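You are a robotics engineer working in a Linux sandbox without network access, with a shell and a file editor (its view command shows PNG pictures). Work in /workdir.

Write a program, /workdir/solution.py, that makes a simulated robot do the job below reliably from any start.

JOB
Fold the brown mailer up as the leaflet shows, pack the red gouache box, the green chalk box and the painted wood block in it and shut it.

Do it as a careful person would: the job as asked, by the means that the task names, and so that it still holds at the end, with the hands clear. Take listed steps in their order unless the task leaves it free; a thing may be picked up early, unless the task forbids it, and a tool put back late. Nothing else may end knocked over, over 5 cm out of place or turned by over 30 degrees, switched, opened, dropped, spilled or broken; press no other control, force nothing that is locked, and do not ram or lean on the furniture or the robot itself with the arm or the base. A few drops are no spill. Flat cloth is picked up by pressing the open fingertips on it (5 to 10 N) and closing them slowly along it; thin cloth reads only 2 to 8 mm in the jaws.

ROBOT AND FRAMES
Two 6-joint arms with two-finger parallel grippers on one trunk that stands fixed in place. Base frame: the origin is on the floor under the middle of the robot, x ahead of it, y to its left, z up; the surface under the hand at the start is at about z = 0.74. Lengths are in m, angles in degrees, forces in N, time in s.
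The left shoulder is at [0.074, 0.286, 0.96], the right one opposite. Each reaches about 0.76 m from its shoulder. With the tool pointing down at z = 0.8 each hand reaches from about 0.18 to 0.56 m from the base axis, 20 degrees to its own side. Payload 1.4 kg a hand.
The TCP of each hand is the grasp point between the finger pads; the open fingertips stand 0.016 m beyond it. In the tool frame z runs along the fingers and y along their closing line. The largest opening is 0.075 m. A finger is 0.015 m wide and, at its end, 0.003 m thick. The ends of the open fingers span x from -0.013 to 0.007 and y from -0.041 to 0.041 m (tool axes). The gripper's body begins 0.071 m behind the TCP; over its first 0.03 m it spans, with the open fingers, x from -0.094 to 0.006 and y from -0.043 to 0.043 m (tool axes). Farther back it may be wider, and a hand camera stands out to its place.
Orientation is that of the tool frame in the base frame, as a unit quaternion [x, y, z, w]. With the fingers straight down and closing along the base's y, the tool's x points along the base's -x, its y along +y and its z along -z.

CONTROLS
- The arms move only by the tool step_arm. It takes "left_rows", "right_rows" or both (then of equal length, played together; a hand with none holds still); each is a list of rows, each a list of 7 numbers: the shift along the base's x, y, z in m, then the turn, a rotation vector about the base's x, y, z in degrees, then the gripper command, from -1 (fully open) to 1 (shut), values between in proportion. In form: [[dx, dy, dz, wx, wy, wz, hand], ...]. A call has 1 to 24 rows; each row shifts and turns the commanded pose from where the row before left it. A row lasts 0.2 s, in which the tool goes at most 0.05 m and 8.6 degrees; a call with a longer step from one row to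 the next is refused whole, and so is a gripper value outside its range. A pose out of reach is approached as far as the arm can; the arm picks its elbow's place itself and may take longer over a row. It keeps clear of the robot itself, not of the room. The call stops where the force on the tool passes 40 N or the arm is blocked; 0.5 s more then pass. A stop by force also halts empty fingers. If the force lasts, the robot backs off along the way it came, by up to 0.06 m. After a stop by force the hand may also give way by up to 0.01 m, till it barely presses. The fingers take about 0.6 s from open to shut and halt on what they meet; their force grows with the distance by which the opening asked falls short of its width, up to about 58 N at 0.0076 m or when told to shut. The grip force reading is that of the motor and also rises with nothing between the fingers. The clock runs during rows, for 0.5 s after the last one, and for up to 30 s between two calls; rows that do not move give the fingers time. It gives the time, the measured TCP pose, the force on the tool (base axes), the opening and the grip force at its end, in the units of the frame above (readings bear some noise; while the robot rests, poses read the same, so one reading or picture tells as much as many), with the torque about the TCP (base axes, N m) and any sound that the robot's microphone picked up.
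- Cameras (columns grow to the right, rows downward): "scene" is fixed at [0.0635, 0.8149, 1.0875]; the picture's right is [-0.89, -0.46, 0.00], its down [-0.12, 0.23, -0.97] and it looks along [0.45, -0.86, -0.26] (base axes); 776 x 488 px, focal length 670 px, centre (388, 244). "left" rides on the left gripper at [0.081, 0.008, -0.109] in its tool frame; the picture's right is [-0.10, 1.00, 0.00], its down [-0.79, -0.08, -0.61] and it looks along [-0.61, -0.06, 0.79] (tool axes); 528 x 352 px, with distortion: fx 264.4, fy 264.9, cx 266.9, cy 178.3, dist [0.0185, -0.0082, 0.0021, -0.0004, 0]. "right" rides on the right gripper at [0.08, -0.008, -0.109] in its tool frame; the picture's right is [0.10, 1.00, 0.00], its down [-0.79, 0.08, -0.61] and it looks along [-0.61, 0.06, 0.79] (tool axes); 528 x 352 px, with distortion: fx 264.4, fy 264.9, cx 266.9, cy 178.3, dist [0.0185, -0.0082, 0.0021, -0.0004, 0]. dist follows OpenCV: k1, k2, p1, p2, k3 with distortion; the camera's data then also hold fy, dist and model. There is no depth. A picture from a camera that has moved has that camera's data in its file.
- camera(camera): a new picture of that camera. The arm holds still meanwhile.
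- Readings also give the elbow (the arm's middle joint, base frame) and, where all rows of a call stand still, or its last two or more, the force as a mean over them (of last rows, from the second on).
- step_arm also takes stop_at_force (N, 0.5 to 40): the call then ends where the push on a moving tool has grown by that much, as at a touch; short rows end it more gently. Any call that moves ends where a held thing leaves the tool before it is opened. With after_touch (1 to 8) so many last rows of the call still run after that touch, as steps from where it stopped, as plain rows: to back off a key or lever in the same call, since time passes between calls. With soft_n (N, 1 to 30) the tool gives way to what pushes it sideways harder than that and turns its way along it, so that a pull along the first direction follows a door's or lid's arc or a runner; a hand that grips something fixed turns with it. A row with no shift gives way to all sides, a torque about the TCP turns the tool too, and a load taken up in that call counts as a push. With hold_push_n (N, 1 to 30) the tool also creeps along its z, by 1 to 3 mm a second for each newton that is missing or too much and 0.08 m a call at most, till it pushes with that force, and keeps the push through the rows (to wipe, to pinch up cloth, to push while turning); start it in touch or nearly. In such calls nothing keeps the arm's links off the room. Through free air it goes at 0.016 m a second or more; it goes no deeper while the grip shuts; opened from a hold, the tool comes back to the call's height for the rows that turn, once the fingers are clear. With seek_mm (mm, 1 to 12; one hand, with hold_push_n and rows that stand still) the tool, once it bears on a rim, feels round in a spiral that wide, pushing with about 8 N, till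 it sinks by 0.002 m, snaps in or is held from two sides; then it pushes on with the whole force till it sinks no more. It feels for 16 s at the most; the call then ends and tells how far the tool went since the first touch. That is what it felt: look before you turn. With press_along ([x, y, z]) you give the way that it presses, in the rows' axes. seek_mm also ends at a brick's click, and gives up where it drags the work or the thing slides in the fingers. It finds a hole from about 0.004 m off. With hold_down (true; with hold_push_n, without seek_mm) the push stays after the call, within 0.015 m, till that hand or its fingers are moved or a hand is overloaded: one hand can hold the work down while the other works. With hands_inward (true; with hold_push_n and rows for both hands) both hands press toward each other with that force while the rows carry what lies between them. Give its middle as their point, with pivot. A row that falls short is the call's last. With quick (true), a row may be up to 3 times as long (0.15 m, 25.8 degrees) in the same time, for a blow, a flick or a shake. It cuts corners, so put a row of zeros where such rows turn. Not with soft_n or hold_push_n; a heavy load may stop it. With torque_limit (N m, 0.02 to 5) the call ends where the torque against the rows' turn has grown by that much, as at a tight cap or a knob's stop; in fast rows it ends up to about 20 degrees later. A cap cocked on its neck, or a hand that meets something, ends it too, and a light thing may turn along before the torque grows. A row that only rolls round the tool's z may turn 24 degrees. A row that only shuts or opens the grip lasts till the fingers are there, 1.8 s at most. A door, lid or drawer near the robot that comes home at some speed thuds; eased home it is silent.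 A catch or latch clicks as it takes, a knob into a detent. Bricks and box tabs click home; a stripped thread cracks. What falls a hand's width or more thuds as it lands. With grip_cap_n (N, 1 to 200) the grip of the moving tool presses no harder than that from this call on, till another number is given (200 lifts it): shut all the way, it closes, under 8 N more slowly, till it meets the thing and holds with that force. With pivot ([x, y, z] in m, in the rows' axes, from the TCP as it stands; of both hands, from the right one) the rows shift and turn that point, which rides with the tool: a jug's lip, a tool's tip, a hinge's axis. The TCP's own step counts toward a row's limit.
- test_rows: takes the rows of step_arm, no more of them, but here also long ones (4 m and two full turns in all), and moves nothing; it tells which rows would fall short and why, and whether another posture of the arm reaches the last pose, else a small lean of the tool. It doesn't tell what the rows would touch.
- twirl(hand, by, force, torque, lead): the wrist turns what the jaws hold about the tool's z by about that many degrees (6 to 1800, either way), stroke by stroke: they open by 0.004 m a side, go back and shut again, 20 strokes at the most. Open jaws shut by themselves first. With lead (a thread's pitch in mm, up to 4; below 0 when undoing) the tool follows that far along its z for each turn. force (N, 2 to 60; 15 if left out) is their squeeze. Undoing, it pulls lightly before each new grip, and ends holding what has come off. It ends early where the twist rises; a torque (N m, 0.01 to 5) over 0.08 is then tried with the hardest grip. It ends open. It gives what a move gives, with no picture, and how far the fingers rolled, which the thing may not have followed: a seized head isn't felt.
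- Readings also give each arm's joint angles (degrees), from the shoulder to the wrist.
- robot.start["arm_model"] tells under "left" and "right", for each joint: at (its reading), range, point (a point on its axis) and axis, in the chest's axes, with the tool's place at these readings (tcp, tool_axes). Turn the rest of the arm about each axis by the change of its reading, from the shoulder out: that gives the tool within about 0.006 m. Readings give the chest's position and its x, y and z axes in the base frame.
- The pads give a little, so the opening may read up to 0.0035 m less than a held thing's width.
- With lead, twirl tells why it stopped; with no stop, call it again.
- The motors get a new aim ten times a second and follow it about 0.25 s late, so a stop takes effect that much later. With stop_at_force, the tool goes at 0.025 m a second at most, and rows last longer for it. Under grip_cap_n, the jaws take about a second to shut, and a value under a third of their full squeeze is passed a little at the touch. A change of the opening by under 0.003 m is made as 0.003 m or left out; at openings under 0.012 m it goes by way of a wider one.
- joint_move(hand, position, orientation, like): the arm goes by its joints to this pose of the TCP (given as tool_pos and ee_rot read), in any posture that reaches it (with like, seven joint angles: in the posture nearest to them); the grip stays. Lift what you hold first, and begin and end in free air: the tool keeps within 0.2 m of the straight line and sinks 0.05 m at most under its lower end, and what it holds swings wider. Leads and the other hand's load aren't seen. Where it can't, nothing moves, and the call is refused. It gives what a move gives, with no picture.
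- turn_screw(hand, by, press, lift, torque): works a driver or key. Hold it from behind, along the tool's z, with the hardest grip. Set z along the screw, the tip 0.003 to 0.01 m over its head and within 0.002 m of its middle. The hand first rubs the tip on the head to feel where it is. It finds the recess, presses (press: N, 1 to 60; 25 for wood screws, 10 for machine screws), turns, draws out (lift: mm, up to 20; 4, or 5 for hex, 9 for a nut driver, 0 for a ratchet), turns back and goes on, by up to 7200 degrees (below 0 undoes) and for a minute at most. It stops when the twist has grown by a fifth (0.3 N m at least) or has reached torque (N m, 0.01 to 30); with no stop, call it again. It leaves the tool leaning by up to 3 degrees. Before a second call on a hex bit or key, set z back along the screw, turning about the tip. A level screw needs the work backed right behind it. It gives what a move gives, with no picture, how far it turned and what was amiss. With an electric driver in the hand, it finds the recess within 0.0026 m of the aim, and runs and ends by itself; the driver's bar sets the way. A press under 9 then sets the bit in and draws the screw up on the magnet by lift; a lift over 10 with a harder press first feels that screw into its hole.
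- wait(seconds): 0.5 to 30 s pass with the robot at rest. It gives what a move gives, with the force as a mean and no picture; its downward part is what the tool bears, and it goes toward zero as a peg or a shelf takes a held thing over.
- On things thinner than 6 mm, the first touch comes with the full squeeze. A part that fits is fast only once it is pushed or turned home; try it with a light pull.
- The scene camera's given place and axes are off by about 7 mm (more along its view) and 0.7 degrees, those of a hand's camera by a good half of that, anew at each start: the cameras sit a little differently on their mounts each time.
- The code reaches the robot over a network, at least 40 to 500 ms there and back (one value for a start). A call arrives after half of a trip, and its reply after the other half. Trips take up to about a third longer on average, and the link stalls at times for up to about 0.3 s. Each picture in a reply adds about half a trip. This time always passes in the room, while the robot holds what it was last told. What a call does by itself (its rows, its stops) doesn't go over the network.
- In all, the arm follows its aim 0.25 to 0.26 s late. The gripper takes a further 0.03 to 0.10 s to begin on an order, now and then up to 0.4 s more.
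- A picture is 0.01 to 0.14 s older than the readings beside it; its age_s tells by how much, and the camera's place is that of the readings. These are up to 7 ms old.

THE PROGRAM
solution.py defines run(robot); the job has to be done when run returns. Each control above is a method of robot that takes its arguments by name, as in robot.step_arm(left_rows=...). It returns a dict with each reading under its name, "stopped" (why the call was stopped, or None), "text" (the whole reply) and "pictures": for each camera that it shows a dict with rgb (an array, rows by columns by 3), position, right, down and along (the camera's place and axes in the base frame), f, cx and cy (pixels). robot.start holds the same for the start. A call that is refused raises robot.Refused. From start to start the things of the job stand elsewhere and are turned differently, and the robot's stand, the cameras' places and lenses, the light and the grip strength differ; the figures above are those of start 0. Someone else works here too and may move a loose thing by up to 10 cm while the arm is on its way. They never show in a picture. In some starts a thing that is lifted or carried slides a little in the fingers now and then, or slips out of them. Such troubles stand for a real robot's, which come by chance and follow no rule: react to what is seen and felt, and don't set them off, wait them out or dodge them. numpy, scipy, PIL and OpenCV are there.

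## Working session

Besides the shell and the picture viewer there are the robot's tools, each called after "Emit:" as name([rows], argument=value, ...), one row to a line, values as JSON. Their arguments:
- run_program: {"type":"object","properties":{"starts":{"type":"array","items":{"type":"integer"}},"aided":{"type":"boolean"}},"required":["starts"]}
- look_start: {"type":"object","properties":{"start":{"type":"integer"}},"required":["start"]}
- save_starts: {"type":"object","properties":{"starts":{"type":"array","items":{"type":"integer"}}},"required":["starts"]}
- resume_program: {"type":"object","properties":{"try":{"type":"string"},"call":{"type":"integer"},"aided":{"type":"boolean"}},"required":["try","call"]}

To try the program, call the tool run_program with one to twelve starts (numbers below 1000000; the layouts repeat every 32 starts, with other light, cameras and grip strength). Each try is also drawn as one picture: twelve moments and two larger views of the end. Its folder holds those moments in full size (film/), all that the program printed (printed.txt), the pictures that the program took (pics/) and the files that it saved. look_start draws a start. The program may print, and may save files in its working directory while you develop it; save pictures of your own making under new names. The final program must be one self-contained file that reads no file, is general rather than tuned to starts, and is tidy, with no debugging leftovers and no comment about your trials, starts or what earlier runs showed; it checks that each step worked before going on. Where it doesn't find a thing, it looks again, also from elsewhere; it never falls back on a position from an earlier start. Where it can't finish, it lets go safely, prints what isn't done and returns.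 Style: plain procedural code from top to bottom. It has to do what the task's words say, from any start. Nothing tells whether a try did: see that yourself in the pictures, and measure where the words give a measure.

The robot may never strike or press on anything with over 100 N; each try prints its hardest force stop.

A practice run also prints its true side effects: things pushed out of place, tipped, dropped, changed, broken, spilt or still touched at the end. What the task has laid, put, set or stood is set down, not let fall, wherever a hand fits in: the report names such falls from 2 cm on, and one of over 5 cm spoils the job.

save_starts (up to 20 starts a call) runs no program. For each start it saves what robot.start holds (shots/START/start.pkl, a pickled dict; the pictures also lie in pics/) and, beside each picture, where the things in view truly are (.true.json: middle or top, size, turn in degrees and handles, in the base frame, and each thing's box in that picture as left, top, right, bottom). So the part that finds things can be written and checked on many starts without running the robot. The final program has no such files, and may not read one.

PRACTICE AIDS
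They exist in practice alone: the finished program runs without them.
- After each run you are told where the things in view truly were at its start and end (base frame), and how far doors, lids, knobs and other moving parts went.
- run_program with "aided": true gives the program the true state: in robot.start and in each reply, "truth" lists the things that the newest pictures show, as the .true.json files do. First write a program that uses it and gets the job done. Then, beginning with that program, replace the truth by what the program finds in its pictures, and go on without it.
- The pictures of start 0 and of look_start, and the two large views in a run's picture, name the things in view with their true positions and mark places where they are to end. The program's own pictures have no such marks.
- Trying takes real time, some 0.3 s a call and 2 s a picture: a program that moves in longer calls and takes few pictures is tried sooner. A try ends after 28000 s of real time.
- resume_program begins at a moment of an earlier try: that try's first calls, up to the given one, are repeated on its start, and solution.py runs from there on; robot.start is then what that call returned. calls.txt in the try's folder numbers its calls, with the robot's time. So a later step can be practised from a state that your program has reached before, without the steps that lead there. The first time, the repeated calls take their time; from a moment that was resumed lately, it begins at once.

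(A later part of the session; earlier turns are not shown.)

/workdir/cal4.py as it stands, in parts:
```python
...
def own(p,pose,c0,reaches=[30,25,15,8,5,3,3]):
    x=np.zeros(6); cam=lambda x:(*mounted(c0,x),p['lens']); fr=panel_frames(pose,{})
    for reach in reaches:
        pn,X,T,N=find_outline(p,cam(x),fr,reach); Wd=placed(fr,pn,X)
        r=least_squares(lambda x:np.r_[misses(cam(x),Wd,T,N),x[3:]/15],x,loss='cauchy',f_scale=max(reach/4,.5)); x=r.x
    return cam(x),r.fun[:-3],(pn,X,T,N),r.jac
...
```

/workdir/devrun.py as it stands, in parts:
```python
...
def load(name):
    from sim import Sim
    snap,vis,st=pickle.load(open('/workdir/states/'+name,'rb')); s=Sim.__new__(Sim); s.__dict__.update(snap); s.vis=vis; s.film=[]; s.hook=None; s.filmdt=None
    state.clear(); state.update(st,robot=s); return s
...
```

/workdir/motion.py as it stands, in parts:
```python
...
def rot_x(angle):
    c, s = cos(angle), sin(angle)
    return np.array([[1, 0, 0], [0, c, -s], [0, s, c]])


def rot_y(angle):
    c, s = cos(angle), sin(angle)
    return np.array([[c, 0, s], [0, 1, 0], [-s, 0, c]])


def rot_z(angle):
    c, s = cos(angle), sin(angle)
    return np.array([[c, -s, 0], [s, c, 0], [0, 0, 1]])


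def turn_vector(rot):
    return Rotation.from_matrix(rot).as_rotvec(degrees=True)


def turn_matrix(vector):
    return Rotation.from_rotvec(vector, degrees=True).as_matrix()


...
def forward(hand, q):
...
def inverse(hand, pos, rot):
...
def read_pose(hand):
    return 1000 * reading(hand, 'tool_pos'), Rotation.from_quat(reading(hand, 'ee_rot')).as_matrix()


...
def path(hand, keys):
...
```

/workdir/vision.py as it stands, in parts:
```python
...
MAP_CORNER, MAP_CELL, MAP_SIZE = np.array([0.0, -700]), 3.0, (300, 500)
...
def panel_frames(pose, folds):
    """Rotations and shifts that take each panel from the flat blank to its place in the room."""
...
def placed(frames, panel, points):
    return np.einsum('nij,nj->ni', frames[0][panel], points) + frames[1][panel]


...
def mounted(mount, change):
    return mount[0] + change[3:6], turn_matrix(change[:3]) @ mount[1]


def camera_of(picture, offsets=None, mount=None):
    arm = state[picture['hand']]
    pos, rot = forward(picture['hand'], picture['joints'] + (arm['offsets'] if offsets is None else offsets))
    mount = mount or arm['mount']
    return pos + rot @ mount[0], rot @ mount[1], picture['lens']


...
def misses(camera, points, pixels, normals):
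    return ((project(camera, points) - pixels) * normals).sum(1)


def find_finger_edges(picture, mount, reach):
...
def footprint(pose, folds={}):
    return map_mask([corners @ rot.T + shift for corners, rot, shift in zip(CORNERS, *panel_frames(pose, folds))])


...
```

```bash
cd /workdir && cat > cal9.py <<'E'
from cal4 import *
import os,dev
def grav(h,q):
    def U(q):
        p,R,L,R5=dev.fk(HANDS[h],q,1); pts=[(L[0]+L[1])/2,(L[1]+L[2])/2,(L[2]+L[3])/2,L[3]+R[:,2]*0.03,p-0.1*R[:,2]-0.035*R[:,0]]
        return 9.81*sum(m*x[2] for m,x in zip([1.47,0.98,0.47,0.4,0.7],pts))
    return np.array([-(U(q+np.eye(6)[j]*.01)-U(q))/np.radians(.01) for j in range(6)])
if not os.path.exists('states/cal9.pkl'):
    D={}
    for s in(15,24,30):
        n,st=pickle.load(open(f'runs/019_start{s}/cal.pkl','rb')); state.update(st); true=st['true']
        for h in HANDS:
            Q=[p for p in st['P'] if p['hand']==h]
            for p in Q: p['rgb']=p['rgb'].astype('f4'); p['warmth']=p['warmth'].astype('f4')
            m0=state[h]['mount']; x=np.zeros(6); off=np.zeros(6)
            for reach in[16,10,5,3]:
                F=[find_finger_edges(p,mounted(m0,x),reach) for p in Q[:11]]
                x=least_squares(lambda x:np.r_[np.concatenate([misses((*mounted(m0,x),Q[0]['lens']),*f) for f in F])*.5,x/[.25,.25,.25,3,3,3]],x,loss='soft_l1').x
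            m=state[h]['mount']=mounted(m0,x); e=np.concatenate([misses((*m,Q[0]['lens']),*f) for f in F]); print(s,h,x,'%.2f'%abs(e).mean(),end=' ')
            for i,p in enumerate(Q):
                c,res,obs,J=own(p,true,camera_of(p,off)[:2]); R=c[1]@m[1].T; p['dq']=inverse(h,c[0]-R@m[0],R)[0]-p['joints']; p['n']=len(res); p['e']=abs(res).mean(); p['obs']=obs; p['g']=grav(h,p['joints']); p['own']=c; p['res']=res
                if i==0: off=p['dq']
                if i<11: p['fing']=F[i]
                del p['rgb'],p['warmth'],p['blueness']
            print([p['n'] if p['e']<.5 else 0 for p in Q]); D[s,h]=(true,Q,m)
    pickle.dump(D,open('states/cal9.pkl','wb'))
D=pickle.load(open('states/cal9.pkl','rb'))
G={'off':(6,4,0),'mount':(6,[.3,.3,.3,1,1,1],0),'hys':(6,[.2,.2,.1,.3,.3,.5],0),'base':(3,12,0),'tilt':(3,1.5,0),'sag':(6,[.01,.3,.3,1.5,1.5,2],0),'scale':(6,.7,0),'tool':(3,4,0)}
g0=np.array([0,8,4.8,0,.06,0]); q0=np.array([15,40,80,55,75,0])
def fk2(h,p,t):
    pos,R=forward(h,p['joints']+t['off']+t['hys']*p['heading']+t['sag']*(p['g']-g0)+t['scale']*(p['joints']-q0)/30); T=turn_matrix(t['tilt']); b=np.array([60,300*h,960.])
    return b+t['base']+T@(pos+R@t['tool']-b),T@R
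CORN=np.array([(x,y,16) for x in(-5,6.5) for y in(-2.5,2.5)])
def solve(s,h,use,train=range(11)):
    true,Q,m=D[s,h]; sg=np.concatenate([np.ones(G[k][0])*G[k][1] for k in use]); fr=panel_frames(true,{})
    def un(x):
        t={k:np.zeros(G[k][0]) for k in G}; i=0
        for k in use: t[k]=x[i:i+G[k][0]]; i+=G[k][0]
        return t
    def one(p,t,k=3):
        mm=mounted(m,t['mount']); pos,R=fk2(h,p,t); pn,X,T,N=[o[::k] for o in p['obs']]; return misses((pos+R@mm[0],R@mm[1],p['lens']),placed(fr,pn,X),T,N)
    T=[Q[i] for i in train if Q[i]['e']<.5 and Q[i]['n']>50]
    r=least_squares(lambda x:np.concatenate([x/sg]+[.5*one(p,un(x)) for p in T]),np.zeros(len(sg)),loss='soft_l1',ftol=1e-4,x_scale=sg); t=un(r.x); z=[]
    fp=footprint(true)
    for p in Q[11:]:
        pos,R=fk2(h,p,t); c=CORN@R.T+pos; c=c[c[:,2].argmin()]; i,j=((c[:2]-MAP_CORNER)/MAP_CELL).round().astype(int); z.append(c[2]-740-3*fp[i,j])
    return 2*abs(r.fun[len(sg):]).mean(),np.array(z),t
if __name__=='__main__':
  for use in [[],['hys'],['hys','base'],['hys','base','tilt'],['hys','base','sag'],['hys','sag'],['hys','base','tilt','sag','scale']]:
    R=[solve(s,h,['off','mount']+use) for s,h in D]; Z=np.array([r[1] for r in R])
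    print(use,'px',np.array([r[0] for r in R]).round(2).tolist(),'z mean',Z.mean(1),'sd',Z.std(1))
    if use in(['hys','base'],): print(Z)
  for k in R[0][2]: print(k); print(np.array([r[2][k] for r in R]).round(2).tolist())
E
python3 cal9.py
```

```text
15 1 [-0.0561  0.1115 -0.0995  1.1639  0.0451 -3.4377] 0.76 [151, 164, 223, 170, 133, 229, 185, 200, 157, 224, 122, 108, 96, 76, 96, 90, 88, 126, 109]
15 -1 [ 0.058   0.0306 -0.091  -1.3003 -2.4582 -4.0136] 0.79 [200, 149, 197, 178, 112, 192, 178, 178, 149, 202, 122, 104, 74, 92, 98, 99, 0, 110, 118]
24 1 [ 0.0087  0.1332 -1.0412 -3.7097 -5.6088  0.0034] 0.82 [203, 176, 202, 178, 157, 208, 176, 192, 149, 188, 135, 109, 90, 115, 103, 112, 59, 115, 131]
24 -1 [-0.0503  0.2355  0.8496  0.3228  5.0118  3.8853] 0.79 [241, 207, 244, 226, 129, 222, 213, 198, 201, 220, 100, 125, 105, 117, 109, 132, 84, 118, 0]
30 1 [-0.15    0.1753 -0.4584 -3.3457 -2.7621  9.5209] 0.86 [246, 187, 195, 181, 166, 201, 196, 176, 167, 179, 158, 102, 114, 139, 94, 115, 91, 125, 0]
30 -1 [-0.0757  0.1343  0.744   5.2397  6.3633 -5.9981] 0.76 [173, 181, 206, 191, 146, 184, 200, 150, 177, 208, 94, 124, 74, 100, 81, 110, 116, 106, 140]
[] px [1.41, 2.18, 2.38, 2.96, 1.45, 3.17] z mean [-2.1143  5.1171  1.8177  3.2378  2.6167  3.296 ] sd [1.9527 6.0357 5.3595 3.4402 2.8634 3.2535]
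['hys'] px [0.93, 1.5, 1.14, 2.16, 0.94, 2.39] z mean [-0.4141  2.2553  0.4233 -1.8321  0.5891 -0.762 ] sd [1.4007 5.7928 5.2057 4.1942 2.7309 3.5752]
['hys', 'base'] px [0.73, 0.93, 1.07, 1.84, 0.71, 2.04] z mean [-3.2502 -0.4829 -1.4729 -0.6727  1.3405 -7.441 ] sd [1.3144 5.6422 5.3995 3.4338 2.5481 3.6888]
[[ -3.9382  -3.6418  -4.0444  -4.0529  -3.239   -3.6326   0.1615  -3.614 ]
 [ -1.5742  -3.2556  -1.6182  -3.7542  -2.3151  -2.7079  14.327   -2.9651]
 [ -2.3732  -4.094   -2.5599  -4.2373  -4.1944  -2.6054  12.6557  -4.3749]
 [ -1.0341  -4.2925  -1.3162  -4.2701  -0.8316   0.1506   7.4924  -1.2803]
 [  0.4783   0.2764  -0.0449   2.3751   0.3751  -0.3646   7.7512  -0.1225]
 [ -7.6403 -10.9741  -6.7437 -10.5516  -8.5984  -8.9503   1.6409  -7.7106]]
['hys', 'base', 'tilt'] px [0.73, 0.91, 1.05, 1.83, 0.7, 1.93] z mean [-3.9175  0.3768 -0.9363  0.9265  1.0268 -4.0181] sd [1.3062 5.5242 5.5761 3.4069 2.6891 4.1973]
['hys', 'base', 'sag'] px [0.58, 0.77, 0.98, 1.41, 0.68, 1.22] z mean [-1.3692  0.6385 -1.6901  4.3666  0.5814 -0.662 ] sd [2.0874 5.665  5.441  4.315  2.5416 5.5793]
['hys', 'sag'] px [0.72, 1.12, 1.0, 1.65, 0.85, 1.35] z mean [ 0.0138  5.4541 -0.5156  6.5076  2.8799  1.2425] sd [1.5341 5.5857 5.3862 4.4192 2.5711 5.9495]
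['hys', 'base', 'tilt', 'sag', 'scale'] px [0.46, 0.68, 0.85, 0.99, 0.57, 0.93] z mean [-1.3779  1.6957 -0.4481  5.6574  2.3722  2.0454] sd [2.1833 5.7615 5.4148 3.8542 3.021  6.0987]
off
[[0.08, -0.08, -0.01, 0.28, 3.92, -3.39], [0.05, -0.53, -1.29, -2.78, -1.09, 5.43], [-0.63, 2.4, -1.05, 0.88, -2.02, 2.69], [-1.34, 2.35, 2.13, -4.53, -1.51, -2.61], [0.49, -0.42, 0.4, -1.66, 2.08, -0.49], [-0.79, -0.67, 1.8, -4.43, -1.87, -2.27]]
mount
[[-0.3, -0.0, 0.01, 0.04, 0.03, -0.18], [0.23, -0.14, 0.03, 1.82, -0.1, 0.22], [-0.34, 0.15, -0.09, 3.15, 0.49, -0.14], [0.18, 1.03, -0.01, 3.73, -0.03, -0.31], [-0.28, -0.15, -0.03, 1.39, 0.22, 0.07], [-0.25, 0.36, 0.22, 3.44, -4.06, -5.31]]
hys
[[-0.17, -0.1, 0.19, 0.19, 0.07, 0.08], [-0.12, 0.01, -0.18, -0.15, 0.23, 0.32], [-0.25, -0.02, -0.21, 0.03, 0.17, 0.33], [-0.04, -0.21, 0.18, 0.58, 0.66, 0.04], [-0.21, -0.0, -0.1, -0.08, 0.0, 0.16], [-0.02, 0.01, 0.34, 0.48, 0.79, 0.09]]
base
[[-2.29, -9.93, -6.36], [-18.81, -9.36, -3.79], [0.98, 1.49, -3.35], [-13.12, 10.02, -1.95], [-9.48, -5.19, -3.46], [-9.51, 10.99, -3.34]]
tilt
[[-1.03, -0.26, -0.01], [0.31, 0.65, 0.01], [-0.27, -2.01, 0.09], [1.32, -2.56, -0.17], [0.02, -1.11, -0.07], [-0.22, -0.87, -0.11]]
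sag
[[0.0, -0.07, 0.11, 1.28, 1.7, -0.6], [-0.0, -0.0, -0.03, 2.16, 3.15, -1.04], [0.0, 0.12, -0.09, 2.3, 7.18, 0.93], [0.0, -0.6, 0.78, 0.12, 25.34, -1.39], [-0.0, 0.22, -0.39, 1.42, 1.87, 0.06], [-0.0, -0.04, 0.18, 3.8, 10.51, -0.39]]
scale
[[0.38, 0.17, -0.55, -0.12, 0.28, 0.0], [0.52, -0.22, -0.57, 0.22, 1.11, 0.0], [0.61, -0.19, -0.21, 0.55, 1.93, 0.41], [1.43, 1.88, -1.04, -0.77, 6.12, 0.98], [0.66, -0.9, -0.34, 0.19, 0.65, 0.31], [0.51, -0.09, -1.01, 0.87, 2.03, 0.87]]
tool
[[0.0, 0.0, 0.0], [0.0, 0.0, 0.0], [0.0, 0.0, 0.0], [0.0, 0.0, 0.0], [0.0, 0.0, 0.0], [0.0, 0.0, 0.0]]
```

```bash
cd /workdir && cat > cal10.py <<'E'
import cal9
from cal9 import *
G.update(trot=(3,3,0),axis=(7,2,0),ln=(5,8,0),hys2=(6,.6,0),w=(6,8,0))
def fk2(h,p,t):
    q=p['joints']+t['off']+t['hys']*p['heading']+t['sag']*(p['g']-g0)+t['scale']*(p['joints']-q0)/30+t['hys2']*np.tanh(p['g']/[1,1,1,.08,.04,.004])
    L=t['ln']; a=t['axis']; rot=turn_matrix(t['tilt'])@rot_z(-h*q[0]); pos=np.array([60,300*h,960.])+t['base']+rot@[20+L[0],L[4],0]
    rot=rot@rot_x(a[0])@rot_y(q[1]); pos=pos+rot@[0,0,264+L[1]]; rot=rot@rot_x(a[1])@rot_z(a[2])@rot_y(q[2]-90); pos=pos+rot@[245+L[2],0,60]; rot=rot@rot_x(a[3])@rot_z(a[4])@rot_y(q[3]); pos=pos+rot@[74+L[3],0,0]
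    rot=rot@rot_x(a[5])@rot_z(h*(q[4]-90)); pos=pos+rot@t['w'][:3]; rot=rot@rot_y(a[6])@rot_x(-h*q[5]); R=rot@FLANGE
    return pos+rot@[166.3,0,-44]+R@t['tool'],R@turn_matrix(t['trot'])
cal9.fk2=fk2
if __name__=='__main__':
  for use in [['trot'],['tool'],['tool','trot'],['axis'],['ln'],['w'],['hys2'],['scale'],['sag']]:
    R=[solve(s,h,['off','mount','hys','base']+use) for s,h in D]; Z=np.delete(np.array([r[1] for r in R]),6,1)
    print(use,'px',np.array([r[0] for r in R]).round(2).tolist(),'z',Z.mean(1).round(1),'sd',Z.std(1).round(1))
    print('     ',str([r[2][use[-1]].round(1).tolist() for r in R[1::2]]).replace(' ',''))
E
python3 cal10.py
```

```text
['trot'] px [0.73, 0.93, 1.07, 1.84, 0.71, 2.03] z [-3.7 -2.8 -3.6 -2.   0.3 -9.4] sd [0.3 0.7 0.8 1.6 0.8 1.5]
      [[0.2,-0.4,0.8],[0.5,-0.2,-0.6],[-0.2,-0.5,2.6]]
['tool'] px [0.73, 0.92, 1.06, 1.83, 0.71, 2.03] z [-1.  -0.3 -2.7  0.9  0.8 -2.3] sd [0.3 0.8 1.2 1.6 0.9 1.6]
      [[2.2,-0.0,-3.5],[2.2,1.0,-4.6],[3.9,-3.2,-9.5]]
['tool', 'trot'] px [0.73, 0.92, 1.06, 1.83, 0.71, 2.03] z [-0.9  0.1 -2.5  0.9  1.  -1.8] sd [0.4 0.6 1.1 1.5 0.8 1.6]
      [[0.2,-0.4,1.4],[0.5,-0.3,-1.0],[-0.1,-0.5,-0.2]]
['axis'] px [0.66, 0.87, 1.01, 1.68, 0.69, 1.9] z [-5.6 -3.  -2.3  0.6  0.5 -4.1] sd [0.2 0.9 0.8 1.4 0.8 1.1]
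      [[-0.8,-0.9,-0.4,-0.1,0.7,0.3,-0.2],[-0.8,-0.8,-1.8,0.1,1.8,0.9,-1.1],[-2.4,-1.7,-3.0,-0.9,2.0,2.0,-1.3]]
['ln'] px [0.6, 0.76, 0.97, 1.41, 0.65, 1.53] z [-1.7 -0.  -1.4  4.6  1.4  6.6] sd [1.2 1.  1.  2.7 1.1 2.4]
      [[9.4,-7.6,-7.2,-19.9,-2.1],[28.0,-4.5,-21.5,-10.4,1.1],[47.1,-5.1,-28.3,-32.7,-1.2]]
['w'] px [0.72, 0.93, 1.03, 1.76, 0.7, 2.03] z [-0.6  0.3 -2.6  1.3  0.6 -0.8] sd [0.6 1.  1.5 2.  0.9 1.6]
      [[-3.4,-2.3,2.5,0.0,0.0,0.0],[-2.6,6.7,6.7,0.0,0.0,0.0],[-9.0,2.7,7.4,0.0,0.0,0.0]]
['hys2'] px [0.7, 0.86, 0.99, 1.69, 0.68, 1.87] z [-1.2 -0.5 -1.1  2.4  1.  -4.3] sd [0.3 0.7 0.8 1.8 0.9 1.3]
      [[-0.0,0.0,-0.0,0.2,0.0,-0.1],[0.0,-0.0,0.0,-0.1,0.5,-0.6],[-0.0,-0.0,0.0,0.4,0.6,-0.3]]
['scale'] px [0.58, 0.81, 0.99, 1.32, 0.63, 1.17] z [-1.4  0.9 -2.4  5.5  0.6  0.3] sd [1.  1.  1.1 2.3 0.9 3. ]
      [[0.7,-0.3,-1.1,-1.2,0.1,0.0],[0.7,-1.0,-1.5,-0.9,-0.7,1.0],[0.2,-1.3,-2.8,-1.8,-1.2,1.0]]
['sag'] px [0.58, 0.77, 0.98, 1.41, 0.68, 1.22] z [-2.  -1.5 -3.7  3.  -0.3 -2.5] sd [1.5 1.  1.  2.5 0.8 3.1]
      [[0.0,0.0,0.5,0.8,0.0,-1.0],[-0.0,-0.1,1.0,-0.2,1.1,-9.8],[0.0,-0.0,1.4,0.4,1.4,-1.0]]
```

```bash
cd /workdir && python3 - <<'E'
s=open('cal9.py').read()
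s=s.replace("""            m0=state[h]['mount']; x=np.zeros(6)""","""            import glob,json
            s0=pickle.load(open(f'shots/{s}/start.pkl','rb')); state['reply']=s0; pos,rot=read_pose(h); ax=lambda c:np.array([c['right'],c['down'],c['along']]).T; c=s0['pictures'][HANDS[h]]
            state[h]['mount']=m0=(rot.T@(1000*np.array(c['position'])-pos),turn_matrix(turn_vector(rot.T@ax(c)))); fs=sorted(f for f in glob.glob(f'runs/019_start{s}/pics/*_{HANDS[h]}.json') if '/000_' not in f); assert len(fs)==len(Q); dd=[]
            for p,f in zip(Q,fs):
                c=json.load(open(f)); R=turn_matrix(turn_vector(ax(c)))@m0[1].T; q=inverse(h,1000*np.array(c['position'])-R@m0[0],R)[0]; dd.append((q-p['joints'])*p['heading']); p['joints']=q
            print(m0[0],'creep',np.mean(dd[:11],0).round(2).tolist(),c['position'],c['right'])
            x=np.zeros(6)""")
s=s.replace("z.append(c[2]-740-3*fp[i,j])","z.append(c[2]-740-3*fp[i,j])\n    z=np.delete(z,6)")
s=s.replace("'z mean',Z.mean(1),'sd',Z.std(1))\n    if use in(['hys','base'],): print(Z)","'z',Z.mean(1).round(1),'sd',Z.std(1).round(1))")
s=s.replace("print([p['n'] if p['e']<.5 else 0 for p in Q]);","print();").replace("print(s,h,x,","print(s,h,x.round(1),").replace("print(k); print(np.array([r[2][k] for r in R]).round(2).tolist())","print(k,str(np.array([r[2][k] for r in R]).round(1).tolist()).replace(' ',''))")
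open('cal9.py','w').write(s)
E
rm states/cal9.pkl; python3 cal9.py
```

```text
[  81.1763    7.5916 -109.2659] creep [-0.0, 0.0, -0.03, 0.17, 0.23, 0.25] [0.3574, 0.1941, 0.8509] [0.8852, 0.3935, 0.2483]
15 1 [-0.1  0.1 -0.1  0.4 -0.6 -3.5] 0.77 
[  80.7065   -7.3847 -110.0652] creep [0.01, 0.01, 0.01, 0.41, 0.31, 0.5] [0.3531, -0.2537, 0.8562] [-0.885, 0.3918, -0.2515]
15 -1 [-0.   0.   0.  -0.9 -1.3 -4.6] 0.80 
[  81.2074    7.0468 -109.3686] creep [0.01, -0.06, -0.09, 0.43, 0.37, 0.73] [0.3556, 0.2665, 0.8577] [0.8866, 0.3917, 0.2461]
24 1 [-0.1  0.1 -0.  -5.9 -2.4  0.4] 0.80 
[  80.7892   -7.5577 -109.7242] creep [0.05, 0.08, 0.11, 0.59, 0.51, 0.92] [0.3562, -0.1803, 0.8511] [-0.8866, 0.3895, -0.2495]
24 -1 [ 0.   0.2 -0.1 -0.2  3.1  3.7] 0.79 
[  79.5806    8.5805 -109.652 ] creep [0.01, 0.04, 0.17, 0.4, 0.24, 0.55] [0.3569, 0.311, 0.8524] [0.885, 0.3946, 0.2472]
30 1 [-0.3  0.2  0.1 -2.9 -1.3  9.6] 0.85 
[  79.6755   -8.2692 -109.5911] creep [0.01, 0.08, 0.09, 0.58, 0.4, 0.88] [0.3575, -0.1378, 0.8548] [-0.8816, 0.3952, -0.2583]
30 -1 [ 0.   0.1  0.   5.1  3.8 -5.9] 0.75 
[] px [1.25, 1.44, 1.02, 1.05, 1.1, 0.99] z [-4.9 -2.5 -4.2 -2.8 -2.7 -3.7] sd [1.4 0.5 0.5 0.4 1.  0.7]
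['hys'] px [0.65, 1.24, 0.7, 0.91, 0.93, 0.68] z [-1.8 -2.6 -3.7 -2.4 -2.4 -2.8] sd [1.  0.5 0.8 0.5 1.1 0.5]
['hys', 'base'] px [0.56, 0.44, 0.5, 0.51, 0.54, 0.47] z [-3.1 -3.5 -3.9 -3.2 -1.3 -2.1] sd [1.  0.4 0.3 0.9 1.  0.6]
['hys', 'base', 'tilt'] px [0.53, 0.43, 0.5, 0.44, 0.53, 0.44] z [-4.2 -2.7 -3.5 -2.4 -1.8 -0.7] sd [1.  0.5 0.3 0.5 1.1 0.9]
['hys', 'base', 'sag'] px [0.44, 0.41, 0.43, 0.45, 0.51, 0.46] z [-2.9 -2.  -2.8 -2.  -1.2 -0.7] sd [0.9 0.4 0.4 0.8 1.1 0.6]
['hys', 'sag'] px [0.58, 0.76, 0.54, 0.73, 0.75, 0.56] z [-0.3  1.7 -2.7  1.   1.2 -0.2] sd [0.8 1.  0.9 0.6 1.1 0.7]
['hys', 'base', 'tilt', 'sag', 'scale'] px [0.41, 0.39, 0.41, 0.37, 0.49, 0.41] z [-3.4 -1.7 -2.7 -1.  -0.9  0.5] sd [1.  0.3 0.4 0.4 1.2 0.9]
off [[0.6,-0.8,0.1,0.8,3.5,-2.8],[-0.0,-1.1,-0.1,-2.9,-1.1,5.7],[0.0,-0.3,0.4,0.6,-0.9,3.1],[-0.3,-0.4,1.0,-2.7,0.1,-2.3],[0.0,0.6,0.1,-1.5,2.2,-1.4],[-0.1,-0.1,0.8,-3.3,-1.1,-1.9]]
mount [[-0.3,-0.2,0.1,-0.3,-0.5,-0.5],[-0.1,-0.2,-0.1,-0.1,0.5,-0.5],[0.0,-0.3,0.0,1.3,-0.1,-0.5],[-0.0,-0.2,-0.1,0.3,0.4,-0.2],[0.1,-0.5,-0.0,0.1,0.2,-0.4],[-0.0,-0.3,0.1,-0.3,-0.7,-0.6]]
hys [[-0.2,-0.1,-0.0,-0.2,-0.2,-0.2],[-0.2,-0.0,0.0,-0.1,-0.1,-0.2],[-0.2,-0.1,0.0,-0.1,-0.2,-0.1],[-0.1,-0.1,0.1,0.0,0.0,-0.1],[-0.1,-0.0,0.0,-0.1,-0.1,-0.2],[-0.1,-0.1,-0.1,-0.1,-0.0,-0.0]]
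base [[1.3,-6.5,-10.2],[-14.2,-10.1,-3.6],[6.3,5.7,-3.7],[-12.6,3.2,-5.9],[-10.8,-7.5,-2.8],[-10.4,0.3,1.1]]
tilt [[-0.5,-0.5,-0.1],[0.0,0.3,-0.0],[-0.0,-0.6,-0.0],[-0.2,-1.2,-0.0],[0.1,-1.3,-0.0],[-0.3,-0.8,-0.0]]
sag [[-0.0,0.1,-0.2,0.7,-0.4,-0.6],[0.0,0.1,-0.1,0.8,0.5,-0.4],[-0.0,0.2,-0.1,0.9,1.2,-0.0],[-0.0,-0.0,-0.1,0.2,1.2,-0.0],[-0.0,0.1,-0.0,0.3,1.0,0.6],[-0.0,0.1,-0.1,0.3,0.8,0.4]]
scale [[-0.3,0.1,-0.2,-0.1,-0.3,-0.0],[0.0,-0.2,-0.3,-0.1,-0.0,-0.1],[0.0,-0.2,-0.0,0.2,0.2,-0.2],[-0.0,-0.0,-0.4,-0.3,-0.0,0.0],[-0.0,-0.1,-0.1,-0.3,0.1,0.0],[0.1,-0.2,-0.0,0.0,-0.1,-0.1]]
tool [[0.0,0.0,0.0],[0.0,0.0,0.0],[0.0,0.0,0.0],[0.0,0.0,0.0],[0.0,0.0,0.0],[0.0,0.0,0.0]]
```

```bash
cd /workdir && ls && wc -l *.py
```

```text
__pycache__
acts.py
avg.py
cal1.py
cal10.py
cal2.py
cal3.py
cal4.py
cal5.py
cal6.py
cal7.py
cal8.py
cal9.py
cal_obs.pkl
col.py
dev.py
devrun.py
dry.py
env.py
fing.py
fing2.py
fit0.py
geo.py
k1.py
kin0.py
lag.py
last
loc.py
motion.py
pics
plot.py
rect.py
runs
sheet.py
shots
sim.py
solution.py
start0
states
steps.py
t1.py
t2.py
t3.py
t4.py
t5.py
v
vision.py
    62 acts.py
    22 avg.py
    37 cal1.py
    15 cal10.py
    31 cal2.py
    34 cal3.py
    18 cal4.py
    13 cal5.py
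    22 cal6.py
    31 cal7.py
     8 cal8.py
    59 cal9.py
    11 col.py
   144 dev.py
    89 devrun.py
     9 dry.py
    16 env.py
    18 fing.py
    41 fing2.py
    46 fit0.py
    18 geo.py
    14 k1.py
    15 kin0.py
    12 lag.py
    49 loc.py
   171 motion.py
     9 plot.py
    19 rect.py
    12 sheet.py
   224 sim.py
    16 solution.py
   135 steps.py
    14 t1.py
     5 t2.py
    10 t3.py
     6 t4.py
    10 t5.py
   273 vision.py
  1738 total
```

```bash
cd /workdir && cat motion.py
```

```text
import numpy as np
from scipy.spatial.transform import Rotation

HANDS = {1: 'left', -1: 'right'}       # a hand is named by the sign of y on its side
TABLE = 740.0
FINGER_TIP = 16.0
OPEN = 75.0
LIMITS = np.array([[-148, 173], [-88, 118], [2, 175], [-88, 88], [2, 178], [-118, 118.0]])
STIFFNESS = np.array([80, 80, 80, 10, 10, 10.0])
FRICTION_LAG = np.array([0.3, 1.45, 1.0, 1.7, 1.5, 1.8])
FLANGE = np.array([[0, 0, 1.0], [0, 1, 0], [-1, 0, 0]])
DOWN = np.diag([-1.0, 1, -1])
state = {}


class Trouble(Exception):
    pass


def sin(angle):
    return np.sin(np.radians(angle))


def cos(angle):
    return np.cos(np.radians(angle))


def rot_x(angle):
    c, s = cos(angle), sin(angle)
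    return np.array([[1, 0, 0], [0, c, -s], [0, s, c]])


def rot_y(angle):
    c, s = cos(angle), sin(angle)
    return np.array([[c, 0, s], [0, 1, 0], [-s, 0, c]])


def rot_z(angle):
    c, s = cos(angle), sin(angle)
    return np.array([[c, -s, 0], [s, c, 0], [0, 0, 1]])


def turn_vector(rot):
    return Rotation.from_matrix(rot).as_rotvec(degrees=True)


def turn_matrix(vector):
    return Rotation.from_rotvec(vector, degrees=True).as_matrix()


def wrap(angle, period=360):
    return (angle + period / 2) % period - period / 2


def forward(hand, q):
    rot = rot_z(-hand * q[0])
    pos = np.array([60, 300 * hand, 960.0]) + rot @ [20, 0, 0]
    rot = rot @ rot_y(q[1])
    pos = pos + rot @ [0, 0, 264]
    rot = rot @ rot_y(q[2] - 90)
    pos = pos + rot @ [245, 0, 60]
    rot = rot @ rot_y(q[3])
    pos = pos + rot @ [74, 0, 0]
    rot = rot @ rot_z(hand * (q[4] - 90)) @ rot_x(-hand * q[5])
    return pos + rot @ [166.3, 0, -44], rot @ FLANGE


def inverse(hand, pos, rot):
    wrist = pos - 166.3 * rot[:, 2] - 44 * rot[:, 0] - [60, 300 * hand, 960]
    azimuth = np.degrees(np.arctan2(wrist[1], wrist[0]))
    m = rot_z(-azimuth) @ rot @ FLANGE.T
    pitch, yaw, roll = np.degrees([np.arctan2(-m[2, 0], m[0, 0]), np.arcsin(m[1, 0]), np.arctan2(-m[1, 2], m[1, 1])])
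    out, up = np.hypot(wrist[0], wrist[1]) - 20 - 74 * cos(pitch), wrist[2] + 74 * sin(pitch)
    span, forearm = np.hypot(out, up), np.hypot(245, 60)
    rise = np.arctan2(up, out) + np.arccos(min(1, (264 ** 2 + span ** 2 - forearm ** 2) / (528 * span)))
    dip = np.degrees(np.arctan2(60, 245) - np.arctan2(up - 264 * np.sin(rise), out - 264 * np.cos(rise)))
    rise = np.degrees(rise)
    q = np.array([-hand * azimuth, 90 - rise, dip + rise, pitch - dip, 90 + hand * yaw, -hand * roll])
    return q, min((q - LIMITS[:, 0]).min(), (LIMITS[:, 1] - q).min(), 264 + forearm - span)


def tip_of(hand, q):
    pos, rot = forward(hand, q)
    return pos + FINGER_TIP * rot[:, 2], rot


def reading(hand, name):
    return np.array(state['reply'][HANDS[hand] + '_' + name])


def read_pose(hand):
    return 1000 * reading(hand, 'tool_pos'), Rotation.from_quat(reading(hand, 'ee_rot')).as_matrix()


def read_joints(hand):
    return inverse(hand, *read_pose(hand))[0]


def read_tip(hand):
    return tip_of(hand, read_joints(hand) + state[hand]['offsets'])


def read_gap(hand):
    return 1000 * float(reading(hand, 'finger_gap'))


def start_from_readings(hand):
    arm = state[hand]
    at, rot = read_tip(hand)
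    arm.update(command=read_pose(hand), joints=read_joints(hand), heading=np.zeros(6))
    arm['aim'] = dict(at=at, rot=rot, gap=arm['aim']['gap'] if 'aim' in arm else read_gap(hand), push=np.zeros(3))


def path(hand, keys):
    points = [state[hand]['aim']]
    for key in keys:
        first = points[-1]
        last = {name: np.asarray(key.get(name, first[name]), float) for name in first}
        turn = turn_vector(last['rot'] @ first['rot'].T)
        rows = int(np.ceil(max(np.linalg.norm(last['at'] - first['at']) / key.get('step', 35), np.linalg.norm(turn) / 7,
                               abs(last['gap'] - first['gap']) / 25, key.get('rows', 1))))
        for t in np.arange(1, rows + 1) / rows:
            point = {name: first[name] + t * (last[name] - first[name]) for name in ('at', 'gap', 'push')}
            points.append(dict(point, rot=turn_matrix(t * turn) @ first['rot']))
    return points[1:]


def command_for(hand, point):
    arm = state[hand]
    q, margin = inverse(hand, point['at'] - FINGER_TIP * point['rot'][:, 2], point['rot'])
    if margin < 0:
        raise Trouble('a place is out of reach of the %s arm %s %s %s' % (HANDS[hand], point['at'].round(), q.round(), margin))
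    state['margin'] = min(state.get('margin', 99), margin)
    levers = np.array([tip_of(hand, q + 0.01 * axis)[0] - tip_of(hand, q)[0] for axis in np.eye(6)]) / np.radians(0.01) / 1000
    q = q - arm['offsets']
    arm['heading'] = np.clip(arm['heading'] + (q - arm['joints']) / 0.25, -1, 1)
    arm['joints'], arm['aim'] = q, point
    return forward(hand, q + FRICTION_LAG * arm['heading'] + np.degrees(levers @ point['push'] / STIFFNESS))


def move_both(keys, **options):
    poses = {}
    for hand in keys:
        arm = state[hand]
        poses[hand] = [(*arm['command'], arm['aim']['gap'])]
        poses[hand] += [(*command_for(hand, point), point['gap']) for point in path(hand, keys[hand])]
        arm['command'] = poses[hand][-1][:2]
    rows = {hand: [] for hand in keys}
    for i in range(1, max(map(len, poses.values()))):
        steps = {}
        for hand, p in poses.items():
            a, b = p[min(i - 1, len(p) - 1)], p[min(i, len(p) - 1)]
            steps[hand] = (b[0] - a[0]) / 1000, turn_vector(b[1] @ a[1].T), np.clip(1 - 2 * b[2] / OPEN, -1, 1)
        parts = int(max(max(np.linalg.norm(shift) / 0.049, np.linalg.norm(turn) / 8.5) for shift, turn, _ in steps.values())) + 1
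        for hand, (shift, turn, grip) in steps.items():
            rows[hand] += [np.r_[shift / parts, turn / parts, grip].tolist()] * parts
    for i in range(0, len(rows[hand]), 24):
        reply = state['robot'].step_arm(**{HANDS[h] + '_rows': rows[h][i:i + 24] for h in rows}, **options)
        state['reply'] = reply
        if reply['stopped'] or 'out of reach' in reply['text']:
            for hand in keys:
                start_from_readings(hand)
            raise Trouble('a move was cut short: ' + reply['text'])


def move(hand, *keys, **options):
    move_both({hand: keys}, **options)


def pause(seconds):
    state['reply'] = state['robot'].wait(seconds=seconds)
```

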